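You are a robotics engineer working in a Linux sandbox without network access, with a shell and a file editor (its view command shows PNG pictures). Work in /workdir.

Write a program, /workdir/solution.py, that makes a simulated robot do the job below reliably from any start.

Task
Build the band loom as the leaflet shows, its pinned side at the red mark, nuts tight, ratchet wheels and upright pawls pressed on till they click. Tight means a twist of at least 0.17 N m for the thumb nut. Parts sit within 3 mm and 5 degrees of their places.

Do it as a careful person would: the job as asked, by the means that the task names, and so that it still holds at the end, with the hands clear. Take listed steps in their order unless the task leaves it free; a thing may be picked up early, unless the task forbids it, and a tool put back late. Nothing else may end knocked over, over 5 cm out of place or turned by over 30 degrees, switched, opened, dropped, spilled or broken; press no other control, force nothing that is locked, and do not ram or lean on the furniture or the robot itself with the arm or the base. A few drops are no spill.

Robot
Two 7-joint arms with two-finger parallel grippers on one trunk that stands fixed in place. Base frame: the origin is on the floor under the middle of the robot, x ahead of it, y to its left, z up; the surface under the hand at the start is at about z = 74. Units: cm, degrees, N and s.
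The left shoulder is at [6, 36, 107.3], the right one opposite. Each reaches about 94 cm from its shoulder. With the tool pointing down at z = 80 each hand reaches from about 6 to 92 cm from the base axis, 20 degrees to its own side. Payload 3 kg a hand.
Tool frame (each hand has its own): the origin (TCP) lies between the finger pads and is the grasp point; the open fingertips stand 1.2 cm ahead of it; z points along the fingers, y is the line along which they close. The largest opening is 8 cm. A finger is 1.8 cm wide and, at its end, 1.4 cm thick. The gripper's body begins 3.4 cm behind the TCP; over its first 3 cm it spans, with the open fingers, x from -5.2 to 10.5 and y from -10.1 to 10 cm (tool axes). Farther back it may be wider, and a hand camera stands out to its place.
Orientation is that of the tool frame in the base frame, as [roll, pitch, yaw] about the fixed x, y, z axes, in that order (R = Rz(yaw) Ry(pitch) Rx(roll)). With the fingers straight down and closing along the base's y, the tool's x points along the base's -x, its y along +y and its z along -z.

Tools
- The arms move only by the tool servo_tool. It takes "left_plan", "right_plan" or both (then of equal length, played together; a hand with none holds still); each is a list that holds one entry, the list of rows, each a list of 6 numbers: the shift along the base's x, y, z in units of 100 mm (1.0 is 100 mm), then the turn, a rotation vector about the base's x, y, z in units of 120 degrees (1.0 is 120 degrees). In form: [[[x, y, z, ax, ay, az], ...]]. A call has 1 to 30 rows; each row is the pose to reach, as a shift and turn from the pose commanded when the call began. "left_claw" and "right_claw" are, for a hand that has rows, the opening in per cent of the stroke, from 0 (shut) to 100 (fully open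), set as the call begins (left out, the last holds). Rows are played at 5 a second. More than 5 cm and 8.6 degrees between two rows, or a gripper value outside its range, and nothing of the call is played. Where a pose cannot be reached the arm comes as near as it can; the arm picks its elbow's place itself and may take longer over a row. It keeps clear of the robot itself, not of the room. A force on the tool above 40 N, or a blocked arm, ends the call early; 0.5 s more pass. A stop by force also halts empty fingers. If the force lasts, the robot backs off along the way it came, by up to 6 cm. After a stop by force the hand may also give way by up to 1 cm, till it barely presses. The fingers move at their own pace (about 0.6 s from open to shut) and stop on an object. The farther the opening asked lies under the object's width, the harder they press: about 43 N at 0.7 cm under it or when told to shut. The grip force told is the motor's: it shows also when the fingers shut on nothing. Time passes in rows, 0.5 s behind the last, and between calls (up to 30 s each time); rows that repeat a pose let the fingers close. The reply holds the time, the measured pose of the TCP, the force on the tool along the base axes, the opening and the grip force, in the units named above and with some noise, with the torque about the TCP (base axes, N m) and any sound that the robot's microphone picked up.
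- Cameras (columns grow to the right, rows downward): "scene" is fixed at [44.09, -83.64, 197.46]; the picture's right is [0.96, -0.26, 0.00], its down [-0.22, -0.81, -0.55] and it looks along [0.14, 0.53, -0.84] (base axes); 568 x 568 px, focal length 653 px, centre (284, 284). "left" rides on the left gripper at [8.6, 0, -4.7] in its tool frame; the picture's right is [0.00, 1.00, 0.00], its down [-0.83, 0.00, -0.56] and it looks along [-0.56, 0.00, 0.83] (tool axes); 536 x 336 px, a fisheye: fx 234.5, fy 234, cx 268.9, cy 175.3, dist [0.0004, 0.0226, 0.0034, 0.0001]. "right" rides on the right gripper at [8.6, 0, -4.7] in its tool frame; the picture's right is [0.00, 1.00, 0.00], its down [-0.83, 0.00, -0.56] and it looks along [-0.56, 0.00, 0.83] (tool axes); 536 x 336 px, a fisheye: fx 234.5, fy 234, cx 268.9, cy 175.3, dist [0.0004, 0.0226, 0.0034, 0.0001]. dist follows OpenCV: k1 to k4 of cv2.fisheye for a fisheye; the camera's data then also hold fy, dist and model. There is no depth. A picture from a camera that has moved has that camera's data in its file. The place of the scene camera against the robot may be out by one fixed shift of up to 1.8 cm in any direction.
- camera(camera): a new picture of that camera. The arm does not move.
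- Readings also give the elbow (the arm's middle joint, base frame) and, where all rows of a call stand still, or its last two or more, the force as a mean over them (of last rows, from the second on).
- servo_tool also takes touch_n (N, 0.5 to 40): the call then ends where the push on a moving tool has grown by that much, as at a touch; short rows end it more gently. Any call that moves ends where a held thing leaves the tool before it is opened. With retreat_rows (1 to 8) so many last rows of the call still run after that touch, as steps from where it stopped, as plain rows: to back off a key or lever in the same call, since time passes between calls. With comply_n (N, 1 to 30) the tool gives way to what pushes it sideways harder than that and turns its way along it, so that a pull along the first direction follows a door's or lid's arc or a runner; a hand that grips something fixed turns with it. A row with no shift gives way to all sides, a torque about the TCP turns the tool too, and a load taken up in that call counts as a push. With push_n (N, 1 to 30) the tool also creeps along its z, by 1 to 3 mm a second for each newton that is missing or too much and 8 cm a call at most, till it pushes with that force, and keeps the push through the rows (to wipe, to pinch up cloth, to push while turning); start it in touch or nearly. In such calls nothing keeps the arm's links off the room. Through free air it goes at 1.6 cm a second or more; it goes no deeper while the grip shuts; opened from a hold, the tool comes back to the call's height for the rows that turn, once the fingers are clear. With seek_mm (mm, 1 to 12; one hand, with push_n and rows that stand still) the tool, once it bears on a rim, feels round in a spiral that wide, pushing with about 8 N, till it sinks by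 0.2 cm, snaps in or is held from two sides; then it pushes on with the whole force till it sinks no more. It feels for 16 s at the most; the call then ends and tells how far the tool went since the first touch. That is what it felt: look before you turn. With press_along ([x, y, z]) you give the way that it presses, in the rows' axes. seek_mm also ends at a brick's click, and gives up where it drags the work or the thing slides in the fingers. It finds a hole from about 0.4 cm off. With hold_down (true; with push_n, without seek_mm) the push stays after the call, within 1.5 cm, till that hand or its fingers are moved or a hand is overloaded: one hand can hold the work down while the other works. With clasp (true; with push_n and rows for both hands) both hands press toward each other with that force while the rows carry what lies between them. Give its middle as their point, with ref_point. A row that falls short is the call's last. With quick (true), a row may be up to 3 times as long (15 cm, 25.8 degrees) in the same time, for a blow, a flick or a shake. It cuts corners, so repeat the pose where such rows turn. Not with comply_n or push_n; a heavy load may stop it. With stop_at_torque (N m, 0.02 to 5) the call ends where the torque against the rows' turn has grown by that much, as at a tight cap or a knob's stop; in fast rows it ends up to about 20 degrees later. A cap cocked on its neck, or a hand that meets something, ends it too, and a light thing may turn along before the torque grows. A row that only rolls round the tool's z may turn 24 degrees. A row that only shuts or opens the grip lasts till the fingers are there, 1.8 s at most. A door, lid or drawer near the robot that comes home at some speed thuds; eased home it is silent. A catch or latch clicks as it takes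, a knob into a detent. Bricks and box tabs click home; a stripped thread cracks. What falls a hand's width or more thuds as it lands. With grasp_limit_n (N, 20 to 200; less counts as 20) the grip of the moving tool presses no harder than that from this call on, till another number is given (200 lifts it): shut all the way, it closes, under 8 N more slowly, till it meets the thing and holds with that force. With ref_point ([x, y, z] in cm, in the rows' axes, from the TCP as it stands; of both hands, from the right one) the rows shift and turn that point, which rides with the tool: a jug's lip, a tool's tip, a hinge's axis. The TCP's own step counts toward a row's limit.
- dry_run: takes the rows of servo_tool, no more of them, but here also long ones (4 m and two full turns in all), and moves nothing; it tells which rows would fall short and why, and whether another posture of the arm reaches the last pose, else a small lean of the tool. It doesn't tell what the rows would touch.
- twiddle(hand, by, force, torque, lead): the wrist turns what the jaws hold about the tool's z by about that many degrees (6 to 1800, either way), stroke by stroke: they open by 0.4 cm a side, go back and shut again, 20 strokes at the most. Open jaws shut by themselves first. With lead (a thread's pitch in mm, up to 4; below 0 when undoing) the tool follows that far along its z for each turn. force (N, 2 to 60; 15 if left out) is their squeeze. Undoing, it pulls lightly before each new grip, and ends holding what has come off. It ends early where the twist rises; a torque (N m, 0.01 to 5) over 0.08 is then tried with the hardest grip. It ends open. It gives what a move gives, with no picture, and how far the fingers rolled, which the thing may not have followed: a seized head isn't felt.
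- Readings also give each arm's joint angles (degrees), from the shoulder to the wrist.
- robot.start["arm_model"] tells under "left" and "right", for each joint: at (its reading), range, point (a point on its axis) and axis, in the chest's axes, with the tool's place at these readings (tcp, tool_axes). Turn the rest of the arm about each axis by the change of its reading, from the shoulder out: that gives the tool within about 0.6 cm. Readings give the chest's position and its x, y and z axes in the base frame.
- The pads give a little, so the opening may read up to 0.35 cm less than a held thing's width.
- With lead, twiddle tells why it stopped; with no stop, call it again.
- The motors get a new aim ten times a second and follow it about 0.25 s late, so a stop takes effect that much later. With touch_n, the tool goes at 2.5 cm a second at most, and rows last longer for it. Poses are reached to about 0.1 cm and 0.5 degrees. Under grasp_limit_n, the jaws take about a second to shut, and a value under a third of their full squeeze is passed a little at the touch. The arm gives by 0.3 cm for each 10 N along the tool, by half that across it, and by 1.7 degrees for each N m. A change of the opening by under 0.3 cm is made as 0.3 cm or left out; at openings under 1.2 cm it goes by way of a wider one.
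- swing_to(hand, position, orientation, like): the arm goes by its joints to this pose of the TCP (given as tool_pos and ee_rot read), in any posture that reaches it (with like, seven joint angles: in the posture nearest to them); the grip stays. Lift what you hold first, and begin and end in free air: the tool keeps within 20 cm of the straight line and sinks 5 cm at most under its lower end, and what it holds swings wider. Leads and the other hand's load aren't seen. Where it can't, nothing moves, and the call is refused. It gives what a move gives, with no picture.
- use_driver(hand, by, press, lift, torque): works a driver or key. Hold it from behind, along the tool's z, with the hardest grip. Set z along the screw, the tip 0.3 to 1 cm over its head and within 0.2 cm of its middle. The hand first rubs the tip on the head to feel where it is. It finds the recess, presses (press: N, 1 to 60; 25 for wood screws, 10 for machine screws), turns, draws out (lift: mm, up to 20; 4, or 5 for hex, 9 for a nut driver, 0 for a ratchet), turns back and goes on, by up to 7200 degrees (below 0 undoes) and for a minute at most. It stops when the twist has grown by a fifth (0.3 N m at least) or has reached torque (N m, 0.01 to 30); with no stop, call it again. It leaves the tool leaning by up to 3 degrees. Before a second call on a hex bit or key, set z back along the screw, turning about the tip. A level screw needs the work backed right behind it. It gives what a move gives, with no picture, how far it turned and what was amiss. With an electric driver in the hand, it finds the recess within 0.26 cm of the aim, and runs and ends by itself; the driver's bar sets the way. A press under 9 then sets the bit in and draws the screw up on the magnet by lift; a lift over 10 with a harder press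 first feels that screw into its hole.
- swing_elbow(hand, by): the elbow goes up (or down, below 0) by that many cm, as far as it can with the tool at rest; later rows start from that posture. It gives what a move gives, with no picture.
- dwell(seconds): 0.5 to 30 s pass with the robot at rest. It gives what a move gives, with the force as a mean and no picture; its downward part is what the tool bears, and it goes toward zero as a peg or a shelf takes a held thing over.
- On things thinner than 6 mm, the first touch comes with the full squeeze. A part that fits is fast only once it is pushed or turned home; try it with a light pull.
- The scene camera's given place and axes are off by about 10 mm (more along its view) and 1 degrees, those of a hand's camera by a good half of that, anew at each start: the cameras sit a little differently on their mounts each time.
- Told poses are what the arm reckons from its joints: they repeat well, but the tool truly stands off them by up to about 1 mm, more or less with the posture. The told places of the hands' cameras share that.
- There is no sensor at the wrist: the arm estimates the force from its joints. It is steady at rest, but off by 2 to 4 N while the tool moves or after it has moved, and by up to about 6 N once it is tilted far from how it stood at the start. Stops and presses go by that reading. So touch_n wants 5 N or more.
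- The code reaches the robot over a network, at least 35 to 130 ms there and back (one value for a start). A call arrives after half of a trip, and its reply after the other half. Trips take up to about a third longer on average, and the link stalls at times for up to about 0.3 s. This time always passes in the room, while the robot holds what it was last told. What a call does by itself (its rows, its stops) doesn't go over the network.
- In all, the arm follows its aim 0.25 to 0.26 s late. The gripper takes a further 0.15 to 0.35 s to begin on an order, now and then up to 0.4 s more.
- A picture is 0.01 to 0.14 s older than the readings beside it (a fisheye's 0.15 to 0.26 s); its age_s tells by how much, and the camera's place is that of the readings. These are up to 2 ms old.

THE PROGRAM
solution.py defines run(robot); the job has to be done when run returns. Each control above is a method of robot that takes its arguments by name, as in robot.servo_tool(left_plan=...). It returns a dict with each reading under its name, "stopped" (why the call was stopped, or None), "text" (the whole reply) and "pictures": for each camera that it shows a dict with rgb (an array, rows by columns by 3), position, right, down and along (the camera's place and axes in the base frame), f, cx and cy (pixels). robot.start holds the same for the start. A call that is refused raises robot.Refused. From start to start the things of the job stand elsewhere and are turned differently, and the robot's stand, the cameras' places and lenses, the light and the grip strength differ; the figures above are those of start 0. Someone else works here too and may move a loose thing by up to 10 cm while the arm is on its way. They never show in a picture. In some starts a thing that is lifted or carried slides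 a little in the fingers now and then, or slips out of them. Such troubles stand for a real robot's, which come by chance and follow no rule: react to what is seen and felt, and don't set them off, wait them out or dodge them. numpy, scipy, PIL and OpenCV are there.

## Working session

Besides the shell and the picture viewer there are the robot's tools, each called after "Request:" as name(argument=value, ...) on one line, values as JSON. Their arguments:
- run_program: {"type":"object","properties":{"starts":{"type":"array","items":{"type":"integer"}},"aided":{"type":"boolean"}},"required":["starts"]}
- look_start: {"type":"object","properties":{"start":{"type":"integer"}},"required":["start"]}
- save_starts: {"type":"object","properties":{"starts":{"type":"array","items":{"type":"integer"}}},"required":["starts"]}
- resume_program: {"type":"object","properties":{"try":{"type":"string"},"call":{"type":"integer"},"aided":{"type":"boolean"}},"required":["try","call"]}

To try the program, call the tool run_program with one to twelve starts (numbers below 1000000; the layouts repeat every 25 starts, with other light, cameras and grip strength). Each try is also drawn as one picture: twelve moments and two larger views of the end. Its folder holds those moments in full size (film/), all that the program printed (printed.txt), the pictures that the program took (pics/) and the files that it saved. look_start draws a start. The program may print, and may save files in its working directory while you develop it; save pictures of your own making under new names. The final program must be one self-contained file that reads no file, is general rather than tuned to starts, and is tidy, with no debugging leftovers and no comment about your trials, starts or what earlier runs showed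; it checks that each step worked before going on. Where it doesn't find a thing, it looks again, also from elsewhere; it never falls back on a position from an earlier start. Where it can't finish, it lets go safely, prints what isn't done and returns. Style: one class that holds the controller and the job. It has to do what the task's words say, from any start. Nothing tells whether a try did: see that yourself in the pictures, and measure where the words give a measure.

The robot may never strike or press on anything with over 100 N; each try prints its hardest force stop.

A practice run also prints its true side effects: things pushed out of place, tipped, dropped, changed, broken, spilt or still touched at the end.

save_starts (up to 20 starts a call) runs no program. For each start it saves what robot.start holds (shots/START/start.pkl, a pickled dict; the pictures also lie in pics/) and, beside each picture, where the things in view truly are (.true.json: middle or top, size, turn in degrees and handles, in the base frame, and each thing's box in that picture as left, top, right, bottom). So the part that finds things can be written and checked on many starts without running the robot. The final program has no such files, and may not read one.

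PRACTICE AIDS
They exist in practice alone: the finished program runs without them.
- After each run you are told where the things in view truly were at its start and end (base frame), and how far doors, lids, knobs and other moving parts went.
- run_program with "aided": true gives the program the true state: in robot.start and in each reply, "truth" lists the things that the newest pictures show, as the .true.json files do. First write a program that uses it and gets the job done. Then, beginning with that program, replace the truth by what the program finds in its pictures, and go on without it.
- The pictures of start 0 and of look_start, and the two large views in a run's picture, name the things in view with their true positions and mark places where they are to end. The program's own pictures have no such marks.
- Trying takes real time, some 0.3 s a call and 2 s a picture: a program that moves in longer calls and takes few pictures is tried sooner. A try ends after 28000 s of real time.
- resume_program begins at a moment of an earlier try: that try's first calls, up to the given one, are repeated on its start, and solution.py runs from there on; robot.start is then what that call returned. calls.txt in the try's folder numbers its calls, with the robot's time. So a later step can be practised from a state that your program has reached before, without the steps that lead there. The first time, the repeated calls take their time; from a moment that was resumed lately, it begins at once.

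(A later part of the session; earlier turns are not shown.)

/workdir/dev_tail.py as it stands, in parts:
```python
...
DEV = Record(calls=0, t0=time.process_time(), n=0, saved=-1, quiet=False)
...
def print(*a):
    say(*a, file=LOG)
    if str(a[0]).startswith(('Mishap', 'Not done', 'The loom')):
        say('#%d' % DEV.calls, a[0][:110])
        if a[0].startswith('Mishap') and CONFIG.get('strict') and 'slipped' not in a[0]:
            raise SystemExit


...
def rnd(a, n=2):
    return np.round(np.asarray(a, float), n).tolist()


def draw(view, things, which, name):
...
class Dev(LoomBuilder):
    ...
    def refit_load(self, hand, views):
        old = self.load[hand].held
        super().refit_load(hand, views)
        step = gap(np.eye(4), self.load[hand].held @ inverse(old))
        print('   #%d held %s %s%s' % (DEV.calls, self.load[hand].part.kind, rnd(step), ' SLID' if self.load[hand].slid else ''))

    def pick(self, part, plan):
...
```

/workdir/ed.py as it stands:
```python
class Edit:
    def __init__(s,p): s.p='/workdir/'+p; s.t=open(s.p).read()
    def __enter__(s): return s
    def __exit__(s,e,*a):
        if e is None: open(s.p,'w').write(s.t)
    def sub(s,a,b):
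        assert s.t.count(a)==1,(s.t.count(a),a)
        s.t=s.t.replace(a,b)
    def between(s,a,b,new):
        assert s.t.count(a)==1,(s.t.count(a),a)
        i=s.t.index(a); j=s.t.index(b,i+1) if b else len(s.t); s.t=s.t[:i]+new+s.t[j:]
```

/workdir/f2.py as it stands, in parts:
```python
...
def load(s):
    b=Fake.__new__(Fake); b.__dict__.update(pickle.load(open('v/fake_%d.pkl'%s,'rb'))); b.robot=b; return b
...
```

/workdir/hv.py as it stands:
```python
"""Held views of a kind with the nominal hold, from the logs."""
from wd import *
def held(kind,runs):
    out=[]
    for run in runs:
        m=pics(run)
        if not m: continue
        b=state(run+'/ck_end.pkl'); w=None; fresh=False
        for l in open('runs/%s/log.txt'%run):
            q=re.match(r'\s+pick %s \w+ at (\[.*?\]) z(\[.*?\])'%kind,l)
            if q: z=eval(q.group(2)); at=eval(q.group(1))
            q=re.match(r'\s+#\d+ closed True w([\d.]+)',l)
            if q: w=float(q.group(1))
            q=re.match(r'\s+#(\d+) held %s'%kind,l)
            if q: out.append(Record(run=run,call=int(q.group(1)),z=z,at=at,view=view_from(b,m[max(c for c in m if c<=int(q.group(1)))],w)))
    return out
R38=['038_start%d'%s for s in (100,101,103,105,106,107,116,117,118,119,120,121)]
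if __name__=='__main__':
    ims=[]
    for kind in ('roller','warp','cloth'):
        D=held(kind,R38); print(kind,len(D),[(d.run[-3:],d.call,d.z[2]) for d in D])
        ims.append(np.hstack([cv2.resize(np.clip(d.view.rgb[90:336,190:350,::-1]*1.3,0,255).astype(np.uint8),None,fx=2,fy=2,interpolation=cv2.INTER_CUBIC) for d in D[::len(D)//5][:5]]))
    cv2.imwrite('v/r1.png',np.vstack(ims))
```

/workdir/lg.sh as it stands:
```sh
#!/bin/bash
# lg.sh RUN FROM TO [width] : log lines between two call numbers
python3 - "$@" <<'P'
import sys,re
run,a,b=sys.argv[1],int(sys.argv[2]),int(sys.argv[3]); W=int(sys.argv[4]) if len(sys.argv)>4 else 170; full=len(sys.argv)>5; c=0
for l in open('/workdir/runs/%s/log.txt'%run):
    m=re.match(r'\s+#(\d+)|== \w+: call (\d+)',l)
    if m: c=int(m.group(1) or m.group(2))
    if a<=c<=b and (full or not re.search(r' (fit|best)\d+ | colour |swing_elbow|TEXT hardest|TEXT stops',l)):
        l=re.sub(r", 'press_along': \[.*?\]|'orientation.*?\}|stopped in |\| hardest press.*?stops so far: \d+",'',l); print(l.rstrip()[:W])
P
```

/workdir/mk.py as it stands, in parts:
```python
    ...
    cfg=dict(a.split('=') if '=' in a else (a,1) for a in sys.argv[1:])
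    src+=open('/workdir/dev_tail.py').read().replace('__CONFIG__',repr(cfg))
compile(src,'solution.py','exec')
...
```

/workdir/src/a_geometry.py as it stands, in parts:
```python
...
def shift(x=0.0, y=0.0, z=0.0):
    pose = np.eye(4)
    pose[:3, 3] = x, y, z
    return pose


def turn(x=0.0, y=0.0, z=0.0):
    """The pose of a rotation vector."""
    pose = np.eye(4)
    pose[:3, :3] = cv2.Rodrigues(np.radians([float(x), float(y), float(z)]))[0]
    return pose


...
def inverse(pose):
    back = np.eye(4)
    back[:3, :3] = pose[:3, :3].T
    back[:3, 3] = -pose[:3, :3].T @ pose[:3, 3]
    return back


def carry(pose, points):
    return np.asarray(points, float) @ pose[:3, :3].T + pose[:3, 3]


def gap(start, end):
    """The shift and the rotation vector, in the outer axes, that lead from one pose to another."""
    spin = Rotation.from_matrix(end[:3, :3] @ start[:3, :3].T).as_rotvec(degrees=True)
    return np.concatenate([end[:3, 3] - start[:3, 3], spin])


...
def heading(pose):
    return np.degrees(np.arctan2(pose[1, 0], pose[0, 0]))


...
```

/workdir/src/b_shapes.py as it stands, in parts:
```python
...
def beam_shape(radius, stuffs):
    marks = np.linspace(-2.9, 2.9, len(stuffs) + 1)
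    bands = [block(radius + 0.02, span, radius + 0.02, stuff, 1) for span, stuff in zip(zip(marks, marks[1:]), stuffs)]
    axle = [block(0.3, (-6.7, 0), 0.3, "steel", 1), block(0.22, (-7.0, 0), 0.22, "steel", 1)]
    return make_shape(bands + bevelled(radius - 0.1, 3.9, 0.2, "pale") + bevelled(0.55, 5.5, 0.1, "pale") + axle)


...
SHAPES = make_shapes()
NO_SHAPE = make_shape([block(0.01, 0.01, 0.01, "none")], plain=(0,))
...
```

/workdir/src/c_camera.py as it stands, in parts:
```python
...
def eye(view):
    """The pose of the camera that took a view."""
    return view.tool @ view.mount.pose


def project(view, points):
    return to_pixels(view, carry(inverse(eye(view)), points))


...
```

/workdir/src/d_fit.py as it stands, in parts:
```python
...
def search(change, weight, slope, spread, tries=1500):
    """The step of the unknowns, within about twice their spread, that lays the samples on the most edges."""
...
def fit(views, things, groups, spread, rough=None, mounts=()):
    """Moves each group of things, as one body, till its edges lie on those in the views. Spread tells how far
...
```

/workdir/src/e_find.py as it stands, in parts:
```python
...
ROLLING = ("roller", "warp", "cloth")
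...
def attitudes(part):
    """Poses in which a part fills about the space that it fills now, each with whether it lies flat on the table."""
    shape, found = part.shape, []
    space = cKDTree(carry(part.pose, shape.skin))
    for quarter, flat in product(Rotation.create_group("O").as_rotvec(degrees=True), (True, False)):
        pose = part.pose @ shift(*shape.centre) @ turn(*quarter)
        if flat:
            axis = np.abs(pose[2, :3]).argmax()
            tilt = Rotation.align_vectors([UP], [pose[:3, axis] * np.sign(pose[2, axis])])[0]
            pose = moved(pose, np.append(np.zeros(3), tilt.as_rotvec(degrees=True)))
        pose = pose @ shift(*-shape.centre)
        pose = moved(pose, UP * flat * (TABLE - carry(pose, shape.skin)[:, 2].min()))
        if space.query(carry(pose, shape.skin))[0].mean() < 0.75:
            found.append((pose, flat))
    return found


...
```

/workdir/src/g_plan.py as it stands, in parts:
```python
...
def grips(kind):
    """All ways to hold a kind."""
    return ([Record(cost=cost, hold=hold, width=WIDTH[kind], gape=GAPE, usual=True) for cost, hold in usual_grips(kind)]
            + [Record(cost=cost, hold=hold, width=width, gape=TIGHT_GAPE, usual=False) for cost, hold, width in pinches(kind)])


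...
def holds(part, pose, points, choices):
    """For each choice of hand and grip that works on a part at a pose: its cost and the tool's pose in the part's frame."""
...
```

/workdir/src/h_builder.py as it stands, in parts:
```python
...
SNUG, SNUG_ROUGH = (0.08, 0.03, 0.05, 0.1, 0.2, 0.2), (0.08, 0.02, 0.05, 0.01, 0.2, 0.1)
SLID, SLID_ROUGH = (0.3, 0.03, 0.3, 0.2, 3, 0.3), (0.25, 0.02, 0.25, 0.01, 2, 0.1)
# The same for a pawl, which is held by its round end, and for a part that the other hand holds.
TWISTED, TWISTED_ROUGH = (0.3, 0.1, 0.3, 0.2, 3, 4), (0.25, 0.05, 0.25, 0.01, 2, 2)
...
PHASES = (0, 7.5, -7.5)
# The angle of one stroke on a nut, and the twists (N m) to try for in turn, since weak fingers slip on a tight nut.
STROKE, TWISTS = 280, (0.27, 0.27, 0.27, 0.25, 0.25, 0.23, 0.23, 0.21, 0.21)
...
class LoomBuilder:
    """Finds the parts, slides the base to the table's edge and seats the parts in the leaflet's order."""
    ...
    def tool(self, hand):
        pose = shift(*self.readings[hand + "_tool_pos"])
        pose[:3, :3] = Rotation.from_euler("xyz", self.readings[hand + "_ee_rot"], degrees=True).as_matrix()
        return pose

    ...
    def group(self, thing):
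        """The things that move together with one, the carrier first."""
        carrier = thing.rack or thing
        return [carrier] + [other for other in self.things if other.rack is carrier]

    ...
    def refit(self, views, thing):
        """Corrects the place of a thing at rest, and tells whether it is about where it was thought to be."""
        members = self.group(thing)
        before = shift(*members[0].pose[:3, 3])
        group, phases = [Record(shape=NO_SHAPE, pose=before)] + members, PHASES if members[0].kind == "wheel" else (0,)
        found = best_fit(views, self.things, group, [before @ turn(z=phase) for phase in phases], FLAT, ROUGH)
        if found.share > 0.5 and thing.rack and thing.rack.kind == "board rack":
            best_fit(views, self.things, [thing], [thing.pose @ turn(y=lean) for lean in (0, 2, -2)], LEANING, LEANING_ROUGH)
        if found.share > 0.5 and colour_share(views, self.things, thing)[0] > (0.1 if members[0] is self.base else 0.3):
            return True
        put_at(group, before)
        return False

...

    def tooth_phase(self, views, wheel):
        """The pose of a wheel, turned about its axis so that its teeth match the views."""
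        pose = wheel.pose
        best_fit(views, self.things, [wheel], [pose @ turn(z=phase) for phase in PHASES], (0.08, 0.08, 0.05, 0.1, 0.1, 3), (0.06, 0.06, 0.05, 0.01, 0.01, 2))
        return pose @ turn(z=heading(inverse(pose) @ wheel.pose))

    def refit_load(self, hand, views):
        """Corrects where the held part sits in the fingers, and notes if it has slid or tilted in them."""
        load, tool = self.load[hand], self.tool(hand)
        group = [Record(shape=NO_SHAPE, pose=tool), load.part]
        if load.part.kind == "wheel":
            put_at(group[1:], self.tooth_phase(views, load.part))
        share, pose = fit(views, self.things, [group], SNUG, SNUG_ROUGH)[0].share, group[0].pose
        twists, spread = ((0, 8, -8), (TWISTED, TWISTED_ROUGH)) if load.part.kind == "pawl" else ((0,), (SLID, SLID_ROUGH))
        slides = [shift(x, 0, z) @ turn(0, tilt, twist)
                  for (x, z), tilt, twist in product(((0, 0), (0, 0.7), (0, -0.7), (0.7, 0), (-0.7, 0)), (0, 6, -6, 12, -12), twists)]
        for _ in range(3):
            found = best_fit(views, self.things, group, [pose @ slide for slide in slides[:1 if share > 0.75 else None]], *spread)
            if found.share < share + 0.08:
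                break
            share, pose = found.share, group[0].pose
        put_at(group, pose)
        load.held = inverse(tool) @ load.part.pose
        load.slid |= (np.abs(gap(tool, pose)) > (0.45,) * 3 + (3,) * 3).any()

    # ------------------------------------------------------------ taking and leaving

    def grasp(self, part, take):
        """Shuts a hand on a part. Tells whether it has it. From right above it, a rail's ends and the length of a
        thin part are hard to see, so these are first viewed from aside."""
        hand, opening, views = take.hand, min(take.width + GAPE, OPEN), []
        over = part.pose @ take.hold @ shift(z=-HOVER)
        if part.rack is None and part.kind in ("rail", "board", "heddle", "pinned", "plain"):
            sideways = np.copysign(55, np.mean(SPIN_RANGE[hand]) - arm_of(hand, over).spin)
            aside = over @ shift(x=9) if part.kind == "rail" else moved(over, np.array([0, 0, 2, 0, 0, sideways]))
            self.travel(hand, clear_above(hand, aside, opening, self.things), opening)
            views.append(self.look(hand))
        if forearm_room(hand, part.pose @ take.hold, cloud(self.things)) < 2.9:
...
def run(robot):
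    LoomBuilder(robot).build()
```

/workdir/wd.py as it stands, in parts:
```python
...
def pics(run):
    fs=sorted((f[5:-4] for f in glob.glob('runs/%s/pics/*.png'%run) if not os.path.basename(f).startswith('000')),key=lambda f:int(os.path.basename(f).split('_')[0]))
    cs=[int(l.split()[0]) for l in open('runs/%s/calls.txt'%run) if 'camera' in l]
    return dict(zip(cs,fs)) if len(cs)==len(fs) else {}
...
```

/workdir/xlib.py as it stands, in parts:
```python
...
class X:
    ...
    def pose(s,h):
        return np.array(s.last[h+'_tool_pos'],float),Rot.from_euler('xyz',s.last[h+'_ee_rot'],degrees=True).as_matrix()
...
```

```bash
cd /workdir && sed -i 's/block(0.3, (-6.7, 0), 0.3, "steel", 1), block(0.22, (-7.0, 0), 0.22/block(0.3, (-6.7, -5.5), 0.3, "steel", 1), block(0.22, (-7.0, -5.5), 0.22/' src/b_shapes.py && cat > rl.py <<'E'
"""Replays refit_load on held views, from the nominal holds."""
from hv import *
def replay(kind,d):
    v=d.view; c=[]
    for g in grips(kind):
        if g.usual and abs(g.hold[2,2]-d.z[2])<(.012 if kind not in ROLLING else 0.012) and (kind not in ROLLING or abs(g.hold[1,3])<.1):
            t=Record(shape=SHAPES[kind],pose=v.tool@inverse(g.hold),kind=kind)
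            c.append((fit([v],[t],[[Record(shape=NO_SHAPE,pose=v.tool.copy()),t]],SNUG,SNUG_ROUGH)[0].share+.3*(kind=='pawl' and g.hold[0,0]>0),g))
    if not c: return None
    share,g=max(c,key=lambda x:x[0])
    t=Record(shape=SHAPES[kind],pose=v.tool@inverse(g.hold),kind=kind)
    b=LoomBuilder.__new__(LoomBuilder); b.things=[t]; b.tool=lambda h:v.tool.copy(); b.load={'x':Record(part=t,held=inverse(g.hold),slid=False)}
    b.refit_load('x',[v]); ld=b.load['x']
    p=t.pose.copy(); s2=fit([v],[t],[[t]],(.001,)*6)[0].share; t.pose=p
    return Record(share=share,final=s2,step=gap(np.eye(4),ld.held@g.hold),slid=ld.slid,thing=t)
if __name__=='__main__':
  for kind in sys.argv[1:]:
    R=[]
    for d in held(kind,R38):
        r=replay(kind,d)
        if r is None: continue
        if r.slid or r.final<.62: print(kind,d.run[-3:],d.call,rnd([r.share,r.final]),rnd(r.step,1),r.slid)
        else: R.append([r.share,r.final,*r.step])
    print(kind,len(R),'mean',rnd(np.mean(R,0)),'sd',rnd(np.std(R,0)))
E
python3 rl.py roller warp cloth
```

```text
roller 101 227 [0.53, 0.73] [-0.0, -0.0, -0.1, 0.0, -6.9, -0.3] True
roller 118 359 [0.45, 0.79] [1.2, -0.0, -0.2, 0.0, -0.0, -0.3] True
roller 32 mean [0.82, 0.83, 0.01, 0.01, 0.02, 0.0, 0.12, 0.01] sd [0.09, 0.06, 0.12, 0.02, 0.08, 0.01, 0.19, 0.07]
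warp 119 352 [0.26, 0.75] [0.2, 0.0, -0.1, -0.0, 10.5, -0.1] True
warp 119 361 [0.25, 0.51] [0.1, 0.0, -0.4, -0.0, 17.5, -0.2] True
warp 11 mean [0.68, 0.69, -0.07, 0.01, 0.03, -0.0, 0.09, 0.15] sd [0.04, 0.03, 0.12, 0.02, 0.09, 0.01, 0.29, 0.2]
cloth 101 329 [0.27, 0.77] [-0.7, 0.0, -1.1, -0.0, 2.4, -0.0] True
cloth 11 mean [0.66, 0.68, -0.04, 0.01, 0.08, 0.0, 0.01, -0.0] sd [0.07, 0.02, 0.08, 0.02, 0.11, 0.01, 0.18, 0.14]
```

```bash
cd /workdir && cat > t1.py <<'E'
from rl import *
ims=[]
D=held('wheel',R38)
pick=[d for d in D if (d.run[-3:],d.call) in (('103',805),('121',797),('118',926),('106',830))]+D[:8:2]
for d in pick:
    r=replay('wheel',d); v=d.view
    v2=Record(**v.__dict__); v2.rgb=np.clip(255*(v.rgb/255.)**.6,0,255).astype(np.uint8)
    c=project(v,carry(r.thing.pose,np.array([[0,0,1.]])))[0].astype(int); c[1]=min(c[1],336-66)
    im=draw(v2,[r.thing],[r.thing],None,(c[0]-66,c[1]-66,c[0]+66,c[1]+66),3); im=np.ascontiguousarray(im); cv2.putText(im,'%s %d %.2f'%(d.run[-3:],d.call,r.final),(4,14),0,.5,(0,255,255),1); ims.append(im)
cv2.imwrite('v/r1.png',np.vstack([np.hstack(ims[:4]),np.hstack(ims[4:8])]))
E
python3 t1.py
```

```text
(no output)
```

View /workdir/v/r1.png

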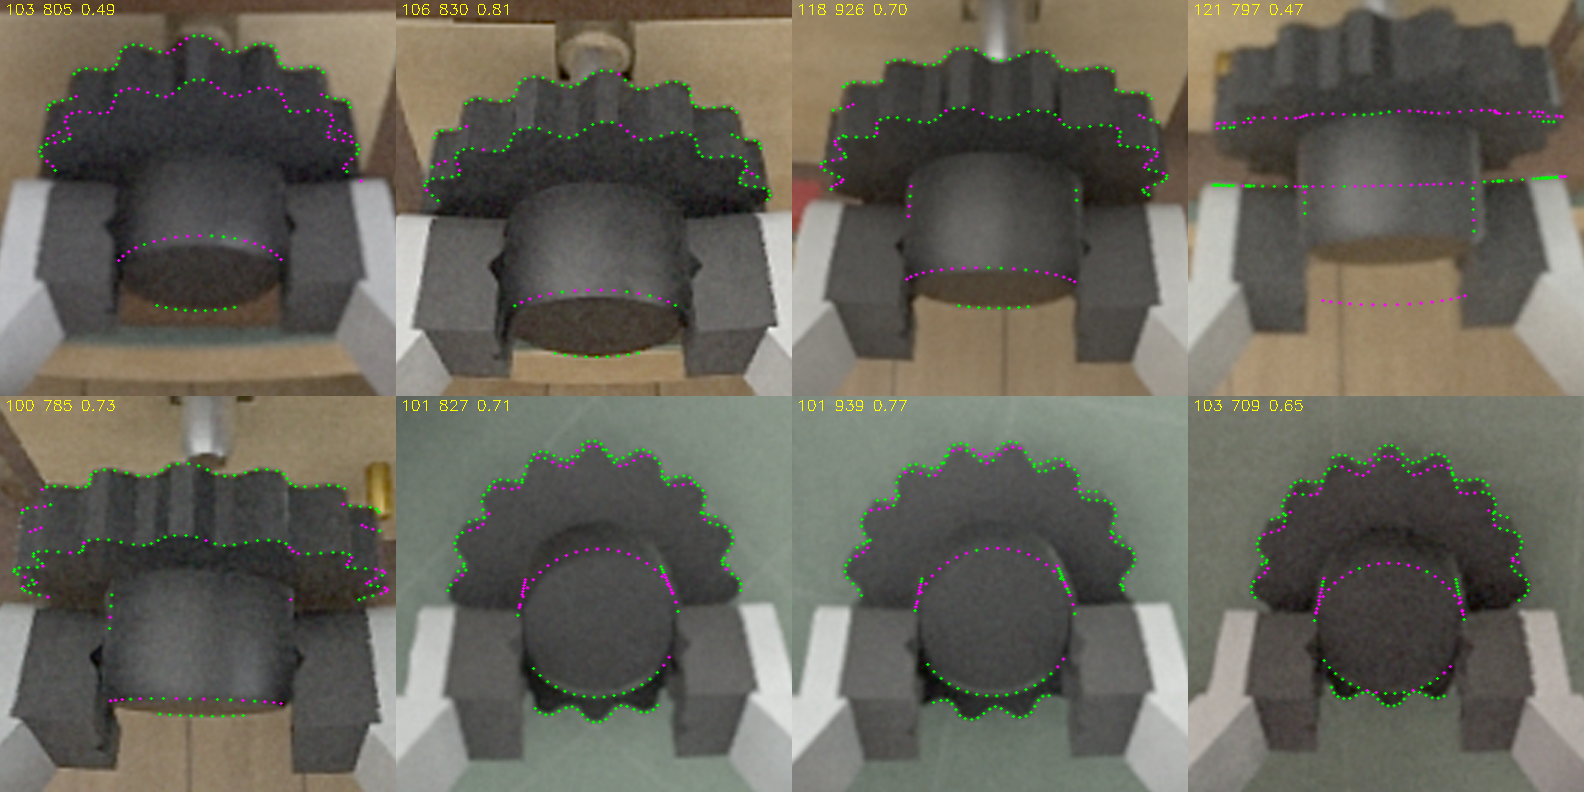

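```bash
cd /workdir && python3 - <<'E'
from ed import *
with Edit('src/h_builder.py') as e:
    e.between('# The same for a pawl, which is held by its round end','# The angle of one stroke','''# The same for a part that has rolled about its bore, in its own axes, and for a part that the other hand holds.
ROLLED, ROLLED_ROUGH = (0.15, 0.08, 0.05, 0.1, 0.1, 3), (0.1, 0.06, 0.05, 0.01, 0.01, 2)
OFFERED, OFFERED_ROUGH = (0.3, 0.3, 0.3, 1, 2, 1), (0.2, 0.2, 0.2, 0.3, 1, 0.3)
# The turns about the bore from which a wheel's teeth and a pawl's tip are sought.
ROLLS = {"wheel": (0, 7.5, -7.5), "pawl": (0, 9, -9, 18, -18, 27, -27, 36, -36)}
# The shifts and tilts in the plane of the pads from which a part that has slid is sought.
SLIDES = [shift(x, 0, z) @ turn(y=tilt) for (x, z), tilt in product(
    ((0, 0), (0, 0.7), (0, 1.4), (0, -0.7), (0.7, 0), (-0.7, 0), (0.7, 0.7), (-0.7, 0.7)), (0, 6, -6, 12, -12))]
''')
    e.sub('PHASES if members[0].kind == "wheel" else (0,)','ROLLS["wheel"] if members[0].kind == "wheel" else (0,)')
    e.between('    def tooth_phase(self','    # ------------------------------------------------------------ taking and leaving','''    def refit_load(self, hand, views):
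        """Corrects where the held part sits in the fingers, and notes if it has slid, rolled or tilted in them.
        Gives the share of its edges that were found."""
        load, tool = self.load[hand], self.tool(hand)
        part, rolls = load.part, ROLLS.get(load.part.kind, (0,))

        def fitted(poses, spread, rough):
            """The best share that fits from some poses of the part reach, and its pose then."""
            tries = []
            for part.pose in poses:
                share = fit(views, self.things, [[Record(shape=NO_SHAPE, pose=tool), part]], spread, rough)[0].share
                if len(rolls) > 1:
                    pose, share = part.pose, fit(views, self.things, [[part]], ROLLED, ROLLED_ROUGH)[0].share
                    part.pose = pose @ turn(z=heading(inverse(pose) @ part.pose))
                    share = fit(views, self.things, [[Record(shape=NO_SHAPE, pose=tool), part]], SNUG)[0].share
                tries.append((share, part.pose))
            return max(tries, key=lambda entry: entry[0])

        poses = [part.pose @ turn(z=roll) for roll in rolls]
        share, pose = fitted(poses, SNUG, SNUG_ROUGH)
        for _ in range(3):
            starts = [pose] if share > 0.75 else [tool @ slide @ inverse(tool) @ start for slide, start in product(SLIDES, poses)]
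            better, slid = fitted(starts, SLID, SLID_ROUGH)
            if better < share + 0.08:
                break
            share, pose, poses = better, slid, [slid]
        part.pose, before, load.held = pose, load.held, inverse(tool) @ pose
        load.slid |= (np.abs(gap(np.eye(4), load.held @ inverse(before))) > (0.45,) * 3 + (3,) * 3).any()
        return share

''')
    e.sub('pose, share = part.pose, fit(views, self.things, [[part]], ROLLED, ROLLED_ROUGH)[0].share','pose = part.pose\n                    fit(views, self.things, [[part]], ROLLED, ROLLED_ROUGH)')
with Edit('dev_tail.py') as e:
    e.sub('        super().refit_load(hand, views)\n','        DEV.quiet = True\n        share = super().refit_load(hand, views)\n        DEV.quiet = False\n')
    e.sub('''rnd(step), ' SLID' if self.load[hand].slid else ''))\n''','''rnd(step), ' SLID' * bool(self.load[hand].slid) + ' share %.2f' % share))\n        return share\n''')
E
sed -i "s/if r.slid or r.final<.62:/if r.slid or r.final<.62 or kind=='pawl':/" rl.py; (time python3 rl.py pawl > o_p.txt 2>&1 &) ; time python3 rl.py wheel; sleep 5; cat o_p.txt
```

```text
wheel 103 805 [0.48, 0.48] [0.1, 0.0, 0.0, -0.0, 0.1, -0.7] False
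wheel 106 830 [0.48, 0.81] [-0.1, 0.0, -0.1, 0.0, 0.1, 4.0] True
wheel 118 926 [0.28, 0.61] [0.2, -0.0, -0.1, -2.4, -0.3, -7.8] True
wheel 121 797 [0.32, 0.65] [0.8, -0.0, -0.2, -2.9, 0.3, -9.4] True
wheel 121 803 [0.3, 0.63] [0.8, -0.0, -0.2, 3.9, 1.4, 11.6] True
wheel 24 mean [0.69, 0.71, -0.03, 0.01, 0.0, -0.01, -0.03, -0.33] sd [0.06, 0.05, 0.07, 0.02, 0.06, 0.25, 0.53, 0.86]
numpy/_core/fromnumeric.py:3860: RuntimeWarning: Mean of empty slice.
  return _methods._mean(a, axis=axis, dtype=dtype,
numpy/_core/_methods.py:144: RuntimeWarning: invalid value encountered in scalar divide
  ret = ret.dtype.type(ret / rcount)
numpy/_core/_methods.py:222: RuntimeWarning: Degrees of freedom <= 0 for slice
  ret = _var(a, axis=axis, dtype=dtype, out=out, ddof=ddof,
numpy/_core/_methods.py:180: RuntimeWarning: invalid value encountered in divide
  arrmean = um.true_divide(arrmean, div, out=arrmean,
numpy/_core/_methods.py:214: RuntimeWarning: invalid value encountered in scalar divide
  ret = ret.dtype.type(ret / rcount)
pawl 100 907 [0.91, 0.91] [0.1, 0.0, 0.0, 0.0, -0.2, -2.5] False
pawl 100 944 [0.67, 0.88] [0.1, -0.0, -0.1, -0.0, -0.1, 5.9] True
pawl 101 1006 [0.62, 0.86] [0.2, -0.2, 0.0, -0.0, -0.1, 16.4] True
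pawl 101 1038 [1.23, 0.98] [0.1, -0.0, 0.1, 0.3, 0.0, -1.1] False
pawl 101 1063 [1.12, 0.95] [0.1, -0.1, -0.0, 0.0, 0.1, 1.6] False
pawl 103 844 [0.99, 0.85] [0.1, 0.0, -0.1, 0.0, -0.4, -1.0] False
pawl 103 884 [1.15, 0.88] [0.0, 0.0, 0.0, -0.0, -0.1, -0.8] False
pawl 105 857 [1.17, 0.92] [0.1, -0.0, -0.1, 0.0, -0.1, 1.0] False
pawl 105 896 [1.18, 0.92] [-0.1, -0.0, -0.1, -0.0, -0.0, 1.2] False
pawl 106 907 [0.99, 0.95] [0.2, 0.0, -0.0, -0.0, -0.1, -1.9] False
pawl 106 945 [1.21, 0.93] [-0.0, 0.0, -0.1, -0.0, -0.1, -0.3] False
pawl 107 1057 [0.73, 0.95] [0.1, 0.1, -0.0, 0.0, -0.3, -4.4] True
pawl 107 1095 [0.59, 0.88] [0.1, 0.1, -0.0, 0.0, -0.1, -11.1] True
pawl 116 957 [0.61, 0.77] [0.1, 0.1, -0.1, 0.0, -0.2, -7.6] True
pawl 116 996 [0.63, 0.8] [-0.0, 0.0, 0.0, -0.0, -0.0, -4.7] True
pawl 117 926 [0.75, 0.9] [0.1, 0.1, -0.0, 0.0, -0.3, -5.4] True
pawl 117 965 [1.17, 0.88] [0.0, 0.0, -0.1, 0.0, -0.1, 0.1] False
pawl 118 965 [0.75, 0.85] [0.3, 0.2, -0.0, 0.0, -0.1, -23.2] True
pawl 119 968 [0.72, 0.9] [0.2, 0.0, -0.0, -0.0, -0.0, -3.2] True
pawl 119 1007 [1.23, 0.93] [0.1, 0.0, 0.0, -0.0, -0.1, 1.0] False
pawl 121 844 [0.55, 0.88] [-0.2, 0.1, -0.1, 0.0, -0.1, -6.3] True
pawl 121 883 [1.25, 0.96] [-0.0, 0.1, -0.1, 0.0, 0.1, -1.1] False
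pawl 0 mean nan sd nan
real	0m35.393s
user	0m33.587s
sys	0m1.014s

real	3m19.245s
user	5m32.372s
sys	0m23.687s
```

```bash
cd /workdir && ./lg.sh 038_start120 520 625 150 full | grep -v "swing_elbow\|TEXT\|colour" | head -50; cat > t1.py <<'E'
from wd import *
m=pics('038_start120')
cs=[c for c in m if 560<c<=625]; print(cs)
ims=[]
for c in (cs[0],579,cs[-2],cs[-1]):
    im=cv2.imread('runs/'+m[max(k for k in m if k<=c)]+'.png'); im=cv2.resize(im,None,fx=1.5,fy=1.5,interpolation=cv2.INTER_CUBIC); cv2.putText(im,str(c),(4,14),0,.5,(0,255,255),1); ims.append(im)
cv2.imwrite('v/r1.png',np.vstack([np.hstack(ims[:2]),np.hstack(ims[2:])]))
E
python3 t1.py
```

```text
   #532 best112 of 1 (nut) share 0.47 n34 step [0.03, -0.24, -0.01, -0.0, -0.01, -1.65]
   FIND PART nut [72.0, -3.0, 74.0] rpy [-0.0, 0.0, -0.0]
   #564 fallen nut share 0.85 from [72.2, -2.33, 75.54] rpy [-139.2, 29.2, 152.6] to [72.22, -3.06, 74.04] rpy [-0.0, -0.0, 141.7]
   pick nut left at [72.2, -3.1, 75.5] z[0.0, 0.0, -1.0] w2.4 cost 2.0 -> [64.6, 18.6, 86.5]
   #579 best113 of 1 (nut) share 0.43 n31 step [-0.16, -0.12, -0.02, 0.01, -0.0, 0.13]
   FIND PART nut [72.22, -3.06, 74.04] rpy [-0.0, -0.0, 141.7]
   #611 fallen nut share 0.85 from [72.56, -2.15, 75.29] rpy [120.1, -28.6, -35.6] to [72.22, -3.07, 74.04] rpy [-0.0, -0.0, 62.6]
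   pick nut left at [72.2, -3.1, 75.5] z[0.0, -0.0, -1.0] w2.4 cost 4.9 -> [64.6, 18.6, 86.5]
   #621 best114 of 1 (nut) share 0.41 n29 step [-0.15, -0.17, -0.02, 0.01, 0.0, 0.35]
   FIND PART nut [72.22, -3.07, 74.04] rpy [-0.0, -0.0, 62.6]
[561, 564, 579, 588, 591, 594, 601, 608, 611, 621, 625]
```

View /workdir/v/r1.png

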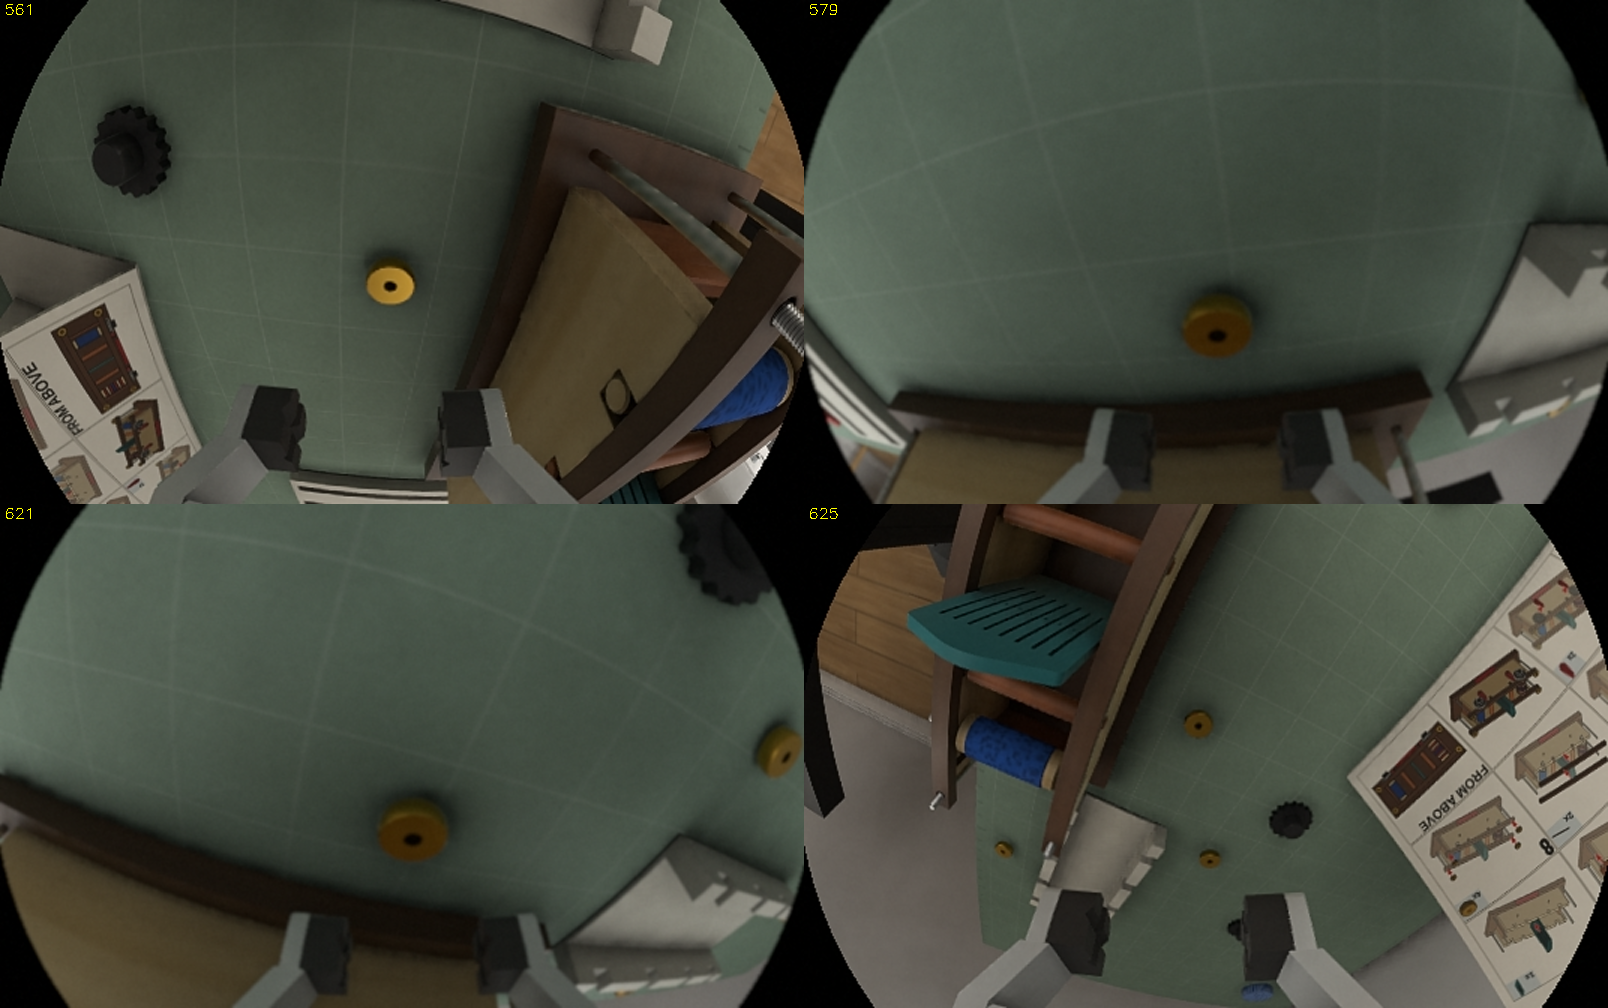

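```bash
cd /workdir && cat > t1.py <<'E'
from hv import *
for run in R38:
    m=pics(run); out=[]
    log=open('runs/%s/log.txt'%run).read()
    sh={'left':[],'right':[]}
    for c,k,s in re.findall(r'#(\d+) best\d+ of [13] \((\w+(?: rack)?)\) share ([\d.]+).*\n(?:.*best.*\n)?\s+#\d+ colour',log):
        f=m[max(x for x in m if x<=int(c))]; sh['left' if 'left' in f else 'right'].append(float(s))
    for hand in ('left','right'):
        n=[];br=[]
        for f in [f for f in m.values() if hand in f][::6]:
            im=cv2.imread('runs/'+f+'.png').astype(np.float32)[20:-20,90:-90]
            g=np.linalg.norm(np.diff(cv2.blur(im,(1,3)),axis=1),axis=2); n.append(np.median(g)); br.append(np.median(im))
        out.append('%s noise %.1f (%.1f-%.1f) br %d share %.2f min %.2f'%(hand[0],np.median(n),min(n),max(n),np.median(br),np.median(sh[hand]),min(sh[hand])))
    print(run[-3:],' | '.join(out))
E
python3 t1.py; grep -h -A1 "best[0-9]* of [13] (" runs/038_*/log.txt | grep -B1 colour | grep -v "^--" | paste - - | sed -E 's/.*\(([a-z ]+)\) share ([0-9.]+).*colour ([a-z ]+) ([0-9.]+) .*/\1,\3,\2,\4/' | python3 -c "
import sys,collections,numpy as np
D=collections.defaultdict(list)
for l in sys.stdin:
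    a,b,s,c=l.strip().split(','); D[a,b].append((float(s),float(c)))
for k,v in D.items(): v=np.array(v); print(k,len(v),np.percentile(v[:,0],[0,10,50]).round(2),np.percentile(v[:,1],[0,10,50]).round(2))"
```

```text
100 l noise 2.6 (2.3-2.9) br 72 share 0.80 min 0.55 | r noise 3.1 (2.6-3.5) br 79 share 0.81 min 0.72
101 l noise 1.4 (1.1-1.8) br 95 share 0.83 min 0.61 | r noise 2.4 (1.9-2.9) br 98 share 0.80 min 0.67
103 l noise 2.6 (2.2-2.6) br 67 share 0.77 min 0.55 | r noise 2.9 (2.5-3.1) br 74 share 0.77 min 0.66
105 l noise 2.8 (2.5-3.0) br 99 share 0.83 min 0.62 | r noise 2.1 (1.9-2.6) br 98 share 0.80 min 0.63
106 l noise 2.2 (1.8-2.7) br 110 share 0.83 min 0.53 | r noise 3.4 (2.9-3.9) br 91 share 0.82 min 0.63
107 l noise 1.5 (1.2-2.0) br 99 share 0.84 min 0.64 | r noise 2.7 (2.4-3.4) br 75 share 0.76 min 0.65
116 l noise 2.4 (2.3-2.8) br 100 share 0.81 min 0.65 | r noise 1.7 (1.1-2.1) br 89 share 0.80 min 0.68
117 l noise 3.0 (2.7-3.3) br 81 share 0.81 min 0.64 | r noise 1.5 (1.2-1.8) br 76 share 0.72 min 0.59
118 l noise 3.2 (2.8-3.7) br 104 share 0.83 min 0.71 | r noise 2.0 (1.7-2.2) br 81 share 0.76 min 0.63
119 l noise 2.4 (2.3-2.9) br 91 share 0.84 min 0.73 | r noise 2.5 (2.1-2.9) br 71 share 0.82 min 0.63
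120 l noise 1.2 (1.0-1.9) br 76 share 0.70 min 0.53 | r noise 1.5 (1.0-2.4) br 67 share 0.81 min 0.66
121 l noise 2.0 (1.7-2.4) br 92 share 0.81 min 0.64 | r noise 2.7 (2.3-2.9) br 95 share 0.74 min 0.63
('rail', 'rail') 57 [0.65 0.74 0.9 ] [0.79 0.83 0.85]
('nut', 'nut') 60 [0.53 0.66 0.78] [0.27 0.86 0.91]
('base', 'base') 54 [0.69 0.8  0.86] [0.56 0.59 0.68]
('panel rack', 'pinned') 12 [0.83 0.89 0.92] [0.82 0.84 0.87]
('panel rack', 'plain') 12 [0.92 0.94 0.97] [0.82 0.85 0.87]
('board', 'board') 27 [0.66 0.72 0.79] [0.73 0.78 0.85]
('cradle', 'roller') 25 [0.64 0.69 0.72] [0.83 0.91 0.93]
('cradle', 'warp') 12 [0.63 0.63 0.7 ] [0.52 0.76 0.77]
('cradle', 'cloth') 12 [0.67 0.69 0.71] [0.91 0.91 0.93]
('base', 'nut') 120 [0.67 0.74 0.8 ] [0.83 0.87 0.91]
('wheel', 'wheel') 33 [0.59 0.65 0.74] [0.8  0.88 0.94]
('base', 'rail') 44 [0.63 0.7  0.78] [0.57 0.77 0.83]
('pawl', 'pawl') 22 [0.9  0.91 0.96] [0.96 0.96 0.97]
('roller', 'roller') 5 [0.65 0.65 0.67] [0.89 0.9  0.93]
('heddle', 'heddle') 1 [0.88 0.88 0.88] [0.95 0.95 0.95]
('warp', 'warp') 1 [0.64 0.64 0.64] [0.73 0.73 0.73]
('plain', 'plain') 1 [0.82 0.82 0.82] [0.84 0.84 0.84]
```

```bash
cd /workdir && ./lg.sh 038_start120 760 1900 165 | grep -v "^== [0-9]\|twiddle\|TEXT\|lined up\|step \(tigh\|run\)" | awk 'NR<14 || /#1[5-9][0-9][0-9]|wheel|Mishap/' | head -70
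```

```text
   #762 fallen nut share 0.88 from [72.87, -2.49, 75.32] rpy [136.3, 56.9, -17.3] to [72.21, -3.07, 74.04] rpy [-0.0, 0.0, -154.3]
Mishap: no nut could be taken.
== rec762: call 762 t=1584 cpu=319
   FIND AGAIN base
   found base moved [0.0, 0.1, -0.1, 0.0, 0.1, 0.1]
   step set in nut
   pick nut left at [72.2, -3.1, 75.5] z[0.0, 0.0, -1.0] w2.4 cost 28.9 -> [64.6, 18.7, 86.4]
   FIND PART nut [72.21, -3.07, 74.04] rpy [-0.0, 0.0, -154.3]
   #813 fallen nut share 0.88 from [72.27, -2.21, 75.42] rpy [148.1, -43.2, -50.9] to [72.2, -3.06, 74.04] rpy [0.0, 0.0, 97.4]
   pick nut left at [72.2, -3.1, 75.5] z[-0.0, -0.0, -1.0] w2.4 cost 49.9 -> [64.6, 18.7, 86.4]
   FIND PART nut [72.2, -3.06, 74.04] rpy [0.0, 0.0, 97.4]
   #853 fallen nut share 0.89 from [72.3, -2.4, 75.51] rpy [-142.1, -33.8, -148.1] to [72.23, -3.07, 74.04] rpy [-0.0, 0.0, -135.0]
   pick nut left at [72.2, -3.1, 75.5] z[0.0, 0.0, -1.0] w2.4 cost 28.8 -> [64.6, 18.7, 86.4]
Mishap: the nut slipped from the fingers.
   step press on wheel
   pick wheel right at [86.2, -9.2, 76.4] z[0.28, 0.13, -0.95] w2.4 cost 3.5 -> [53.8, 13.2, 83.7]
   #1501 closed True w2.29 grip 25 q[21, 79, -7, 40, 12, 43, -10]
   #1504 swing_to {'hand': 'right', 'position': [74.0, -14.0, 104.0],  stop=- r p[74.01, -14.05, 103.97] F[-1.3, 0.7, -0.6] w2.29
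   #1511 closed True w1.44 grip 25 q[-1, 34, 27, 106, -22, 43, -51]
   #1513 held wheel [0.01, -0.01, -0.06, 0.08, 0.03, 0.26]
   #1516 servo_tool {'touch_n': 7} stop=row 5 (right hand): the force on the tool changed by as muc r p[50.24, 13.24, 83.74] F[-4.0, -0.2, 1.0] w2.29
   #1517 servo_tool {'seek_mm': 3, 'push_n': 12} stop=row 3 (right hand): it sank and bears again, or is held fro r p[51.54, 13.43, 83.53] F[-1.6, -2.2, 2.4] w2.29
   seated wheel off [-0.21, -0.21, -0.34, 0.22, -0.06, 0.44]
   #1526 sits wheel True
   #1534 swing_to {'hand': 'right', 'position': [72.0, -30.0, 105.0],  stop=- r p[72.0, -29.96, 104.93] F[0.8, 1.0, -0.1] w3.51
   step press on wheel
   pick wheel right at [92.2, -31.1, 76.7] z[0.54, -0.03, -0.84] w2.4 cost 3.6 -> [75.0, 0.0, 74.0]
   #1542 closed True w2.22 grip 25 q[-2, 76, 9, 52, -27, 20, -156]
   #1544 servo_tool {} stop=row 8 (right hand): the held thing left the tool; the comma r p[89.84, -27.18, 84.84] F[0.4, -0.3, 0.6] w0.00
   LOST wheel at [90.7, -26.6, 82.1] from [93.0, -31.2, 74.0]
Mishap: the wheel slipped from the fingers.
   FIND PART wheel [91.84, -28.89, 74.0] rpy [0.0, 0.0, -135.7]
   #1571 fallen wheel share 0.72 from [91.62, -26.76, 74.09] rpy [-2.1, -7.3, -143.9] to [91.52, -26.69, 74.07] rpy [-0.0, 0.0, 40.4]
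   step press on wheel
   pick wheel right at [90.6, -26.8, 76.8] z[0.5, 0.06, -0.87] w2.4 cost 3.0 -> [75.0, 0.0, 74.0]
   #1580 closed True w2.22 grip 25 q[-5, 74, 18, 56, -32, 22, -164]
   #1583 servo_tool {} stop=row 23 (right hand): the held thing left the tool; the comm r p[82.32, -12.92, 84.64] F[-1.8, -0.6, 0.2] w0.00
   LOST wheel at [83.2, -11.7, 82.3] from [91.4, -26.7, 74.0]
Mishap: the wheel slipped from the fingers.
   FIND PART wheel [86.1, -16.98, 74.0] rpy [0.0, 0.0, 127.9]
   #1613 fallen wheel share 0.76 from [94.03, -8.44, 76.48] rpy [125.9, -15.5, -137.5] to [93.96, -8.47, 76.47] rpy [-130.3, 16.9, 37.4]
   step press on wheel
   DRAG wheel
Mishap: the wheel is out of reach.
   step press on wheel
   DRAG wheel
Mishap: the wheel is out of reach.
   step press on wheel
   DRAG wheel
Mishap: the wheel is out of reach.
   step press on wheel
   DRAG wheel
Mishap: the wheel is out of reach.
Not done: press on wheel, press on pawl, press on pawl.
```

```bash
cd /workdir && python3 - <<'E'
import re,glob
for f in sorted(glob.glob('runs/03[0-9]_start*/log.txt')):
    L=open(f).read().split('\n')
    for i,l in enumerate(L):
        q=re.match(r'\s+pick wheel (\w+) at (\[.*?\]) z(\[.*?\])',l)
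        if q and eval(q.group(3))[2]>-0.93:
            rest='\n'.join(L[i+1:i+30]); rest=re.split('pick |step ',rest)[0]
            c=re.search(r'closed (\w+) w([\d.]+) grip (\d+)',rest); h=re.search(r'held wheel (.*)',rest)
            print(f[5:-8],q.group(2),eval(q.group(3))[2],c and c.groups(),'LOST' if 'LOST' in rest else '',h and h.group(1))
E
cat src/f_arms.py
```

```text
032_start26 [92.0, -36.1, 76.7] -0.87 None  None
032_start26 [90.8, -14.9, 76.7] -0.84 None  None
032_start27 [88.0, -49.8, 76.7] -0.9 None  None
032_start33 [90.7, -36.6, 76.7] -0.9 None  None
032_start33 [91.3, -27.7, 76.7] -0.87 None  None
032_start35 [88.9, -50.8, 76.6] -0.9 None  None
032_start37 [89.9, -50.0, 76.7] -0.9 None  None
032_start61 [88.9, -19.7, 76.7] -0.9 None  None
032_start61 [91.3, -37.5, 76.7] -0.9 None  None
037_start26 [92.0, -36.1, 76.7] -0.87 None  None
037_start26 [90.9, -15.1, 76.7] -0.81 None  None
037_start26 [91.0, -15.1, 76.8] -0.81 None  None
038_start101 [92.1, -36.3, 76.7] -0.87 None  None
038_start101 [91.0, -15.2, 76.7] -0.87 None  None
038_start103 [88.6, -52.3, 76.7] -0.9 None  None
038_start103 [90.9, -34.0, 76.7] -0.9 None  None
038_start107 [90.2, -47.3, 76.7] -0.9 None  None
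038_start119 [90.5, -31.7, 76.7] -0.9 None  None
038_start120 [92.2, -31.1, 76.7] -0.84 None  None
038_start120 [90.6, -26.8, 76.8] -0.87 None  None

# ---------------------------------------------------------------- arms

SHOULDER = {"left": np.array([6.0, 36.0, 107.3]), "right": np.array([6.0, -36.0, 107.3])}
SPIN_RANGE = {"left": (-209.0, 119.0), "right": (-119.0, 209.0)}
UPPER_ARM, FOREARM, STRETCH = 32.66, 39.27, 71.6


def arm_of(hand, tool):
    """The arm that holds a tool pose with its elbow up: the way from the shoulder to the wrist and its length,
    the forearm's axis, and how far the last joint is turned from where the camera faces the forearm."""
    along = tool[:3, 2]
    flange = forearm = tool[:3, 3] - 20.7 * along - SHOULDER[hand]
    for _ in range(2):
        out = unit(forearm - (forearm @ along) * along)
        centre = flange - 8.8 * out
        length = np.sqrt(centre @ centre)
        way = centre / length
        dip = np.arccos(min(1.0, (FOREARM ** 2 + length ** 2 - UPPER_ARM ** 2) / (2 * FOREARM * length))) + np.radians(12)
        dip = min(dip, 0.65 * np.arccos(way @ along))
        forearm = way * np.cos(dip) - unit(UP - way[2] * way) * np.sin(dip)
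    middle = sum(SPIN_RANGE[hand]) / 2
    return Record(way=way, length=length, forearm=forearm,
                  spin=middle + wrap(np.degrees(np.arctan2(-out @ tool[:3, 1], -out @ tool[:3, 0])) - middle))


def bearing(hand, point):
    """The heading from the shoulder to a point."""
    return np.degrees(np.arctan2(point[1] - SHOULDER[hand][1], point[0] - SHOULDER[hand][0]))


def nearer_hand(point):
    return "left" if point[1] > 0 else "right"


def points_ahead(tool):
    return tool[0, 2] > 0.88


def reaches(hand, tool, spare=0.0, spare_spin=8.0):
    arm, (low, high) = arm_of(hand, tool), SPIN_RANGE[hand]
    return arm.length < STRETCH - spare and low + spare_spin < arm.spin < high - spare_spin


def within_reach(hand, tool):
    """The pose drawn in toward the shoulder as far as the arm's length demands."""
    for _ in range(3):
        arm = arm_of(hand, tool)
        if arm.length > STRETCH - 0.3:
            tool = moved(tool, -unit(arm.way * (1, 1, 0)) * (arm.length - STRETCH + 0.3))
    return tool


def stretch_of(hand, start, end, pace=4.5, twist=7.5):
    """Poses from start to end in even steps. A long turn goes the way round that the last joint allows."""
    def rolled(roll, count):
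        step = gap(start, end @ turn(z=-roll))
        return [moved(start, step * share) @ turn(z=roll * share) for share in np.arange(1, count + 1) / count]

    def strain(roll):
        spins = [arm_of(hand, tool).spin for tool in [start] + rolled(roll, 12)]
        return np.abs(np.diff(spins)).max()

    roll = 0.0
    if not points_ahead(start) and not points_ahead(end) and np.linalg.norm(gap(start, end)[3:]) > 20:
        quaternion = Rotation.from_matrix(start[:3, :3].T @ end[:3, :3]).as_quat()
        short = wrap(2 * np.degrees(np.arctan2(quaternion[2], quaternion[3])))
        roll = min((short, short - np.copysign(360, short)), key=lambda roll: max(strain(roll), 100))
    step = gap(start, end @ turn(z=-roll))
    return rolled(roll, int(max(1, np.ceil(np.linalg.norm(step[:3]) / pace), np.ceil(np.hypot(np.linalg.norm(step[3:]), roll) / twist))))
```

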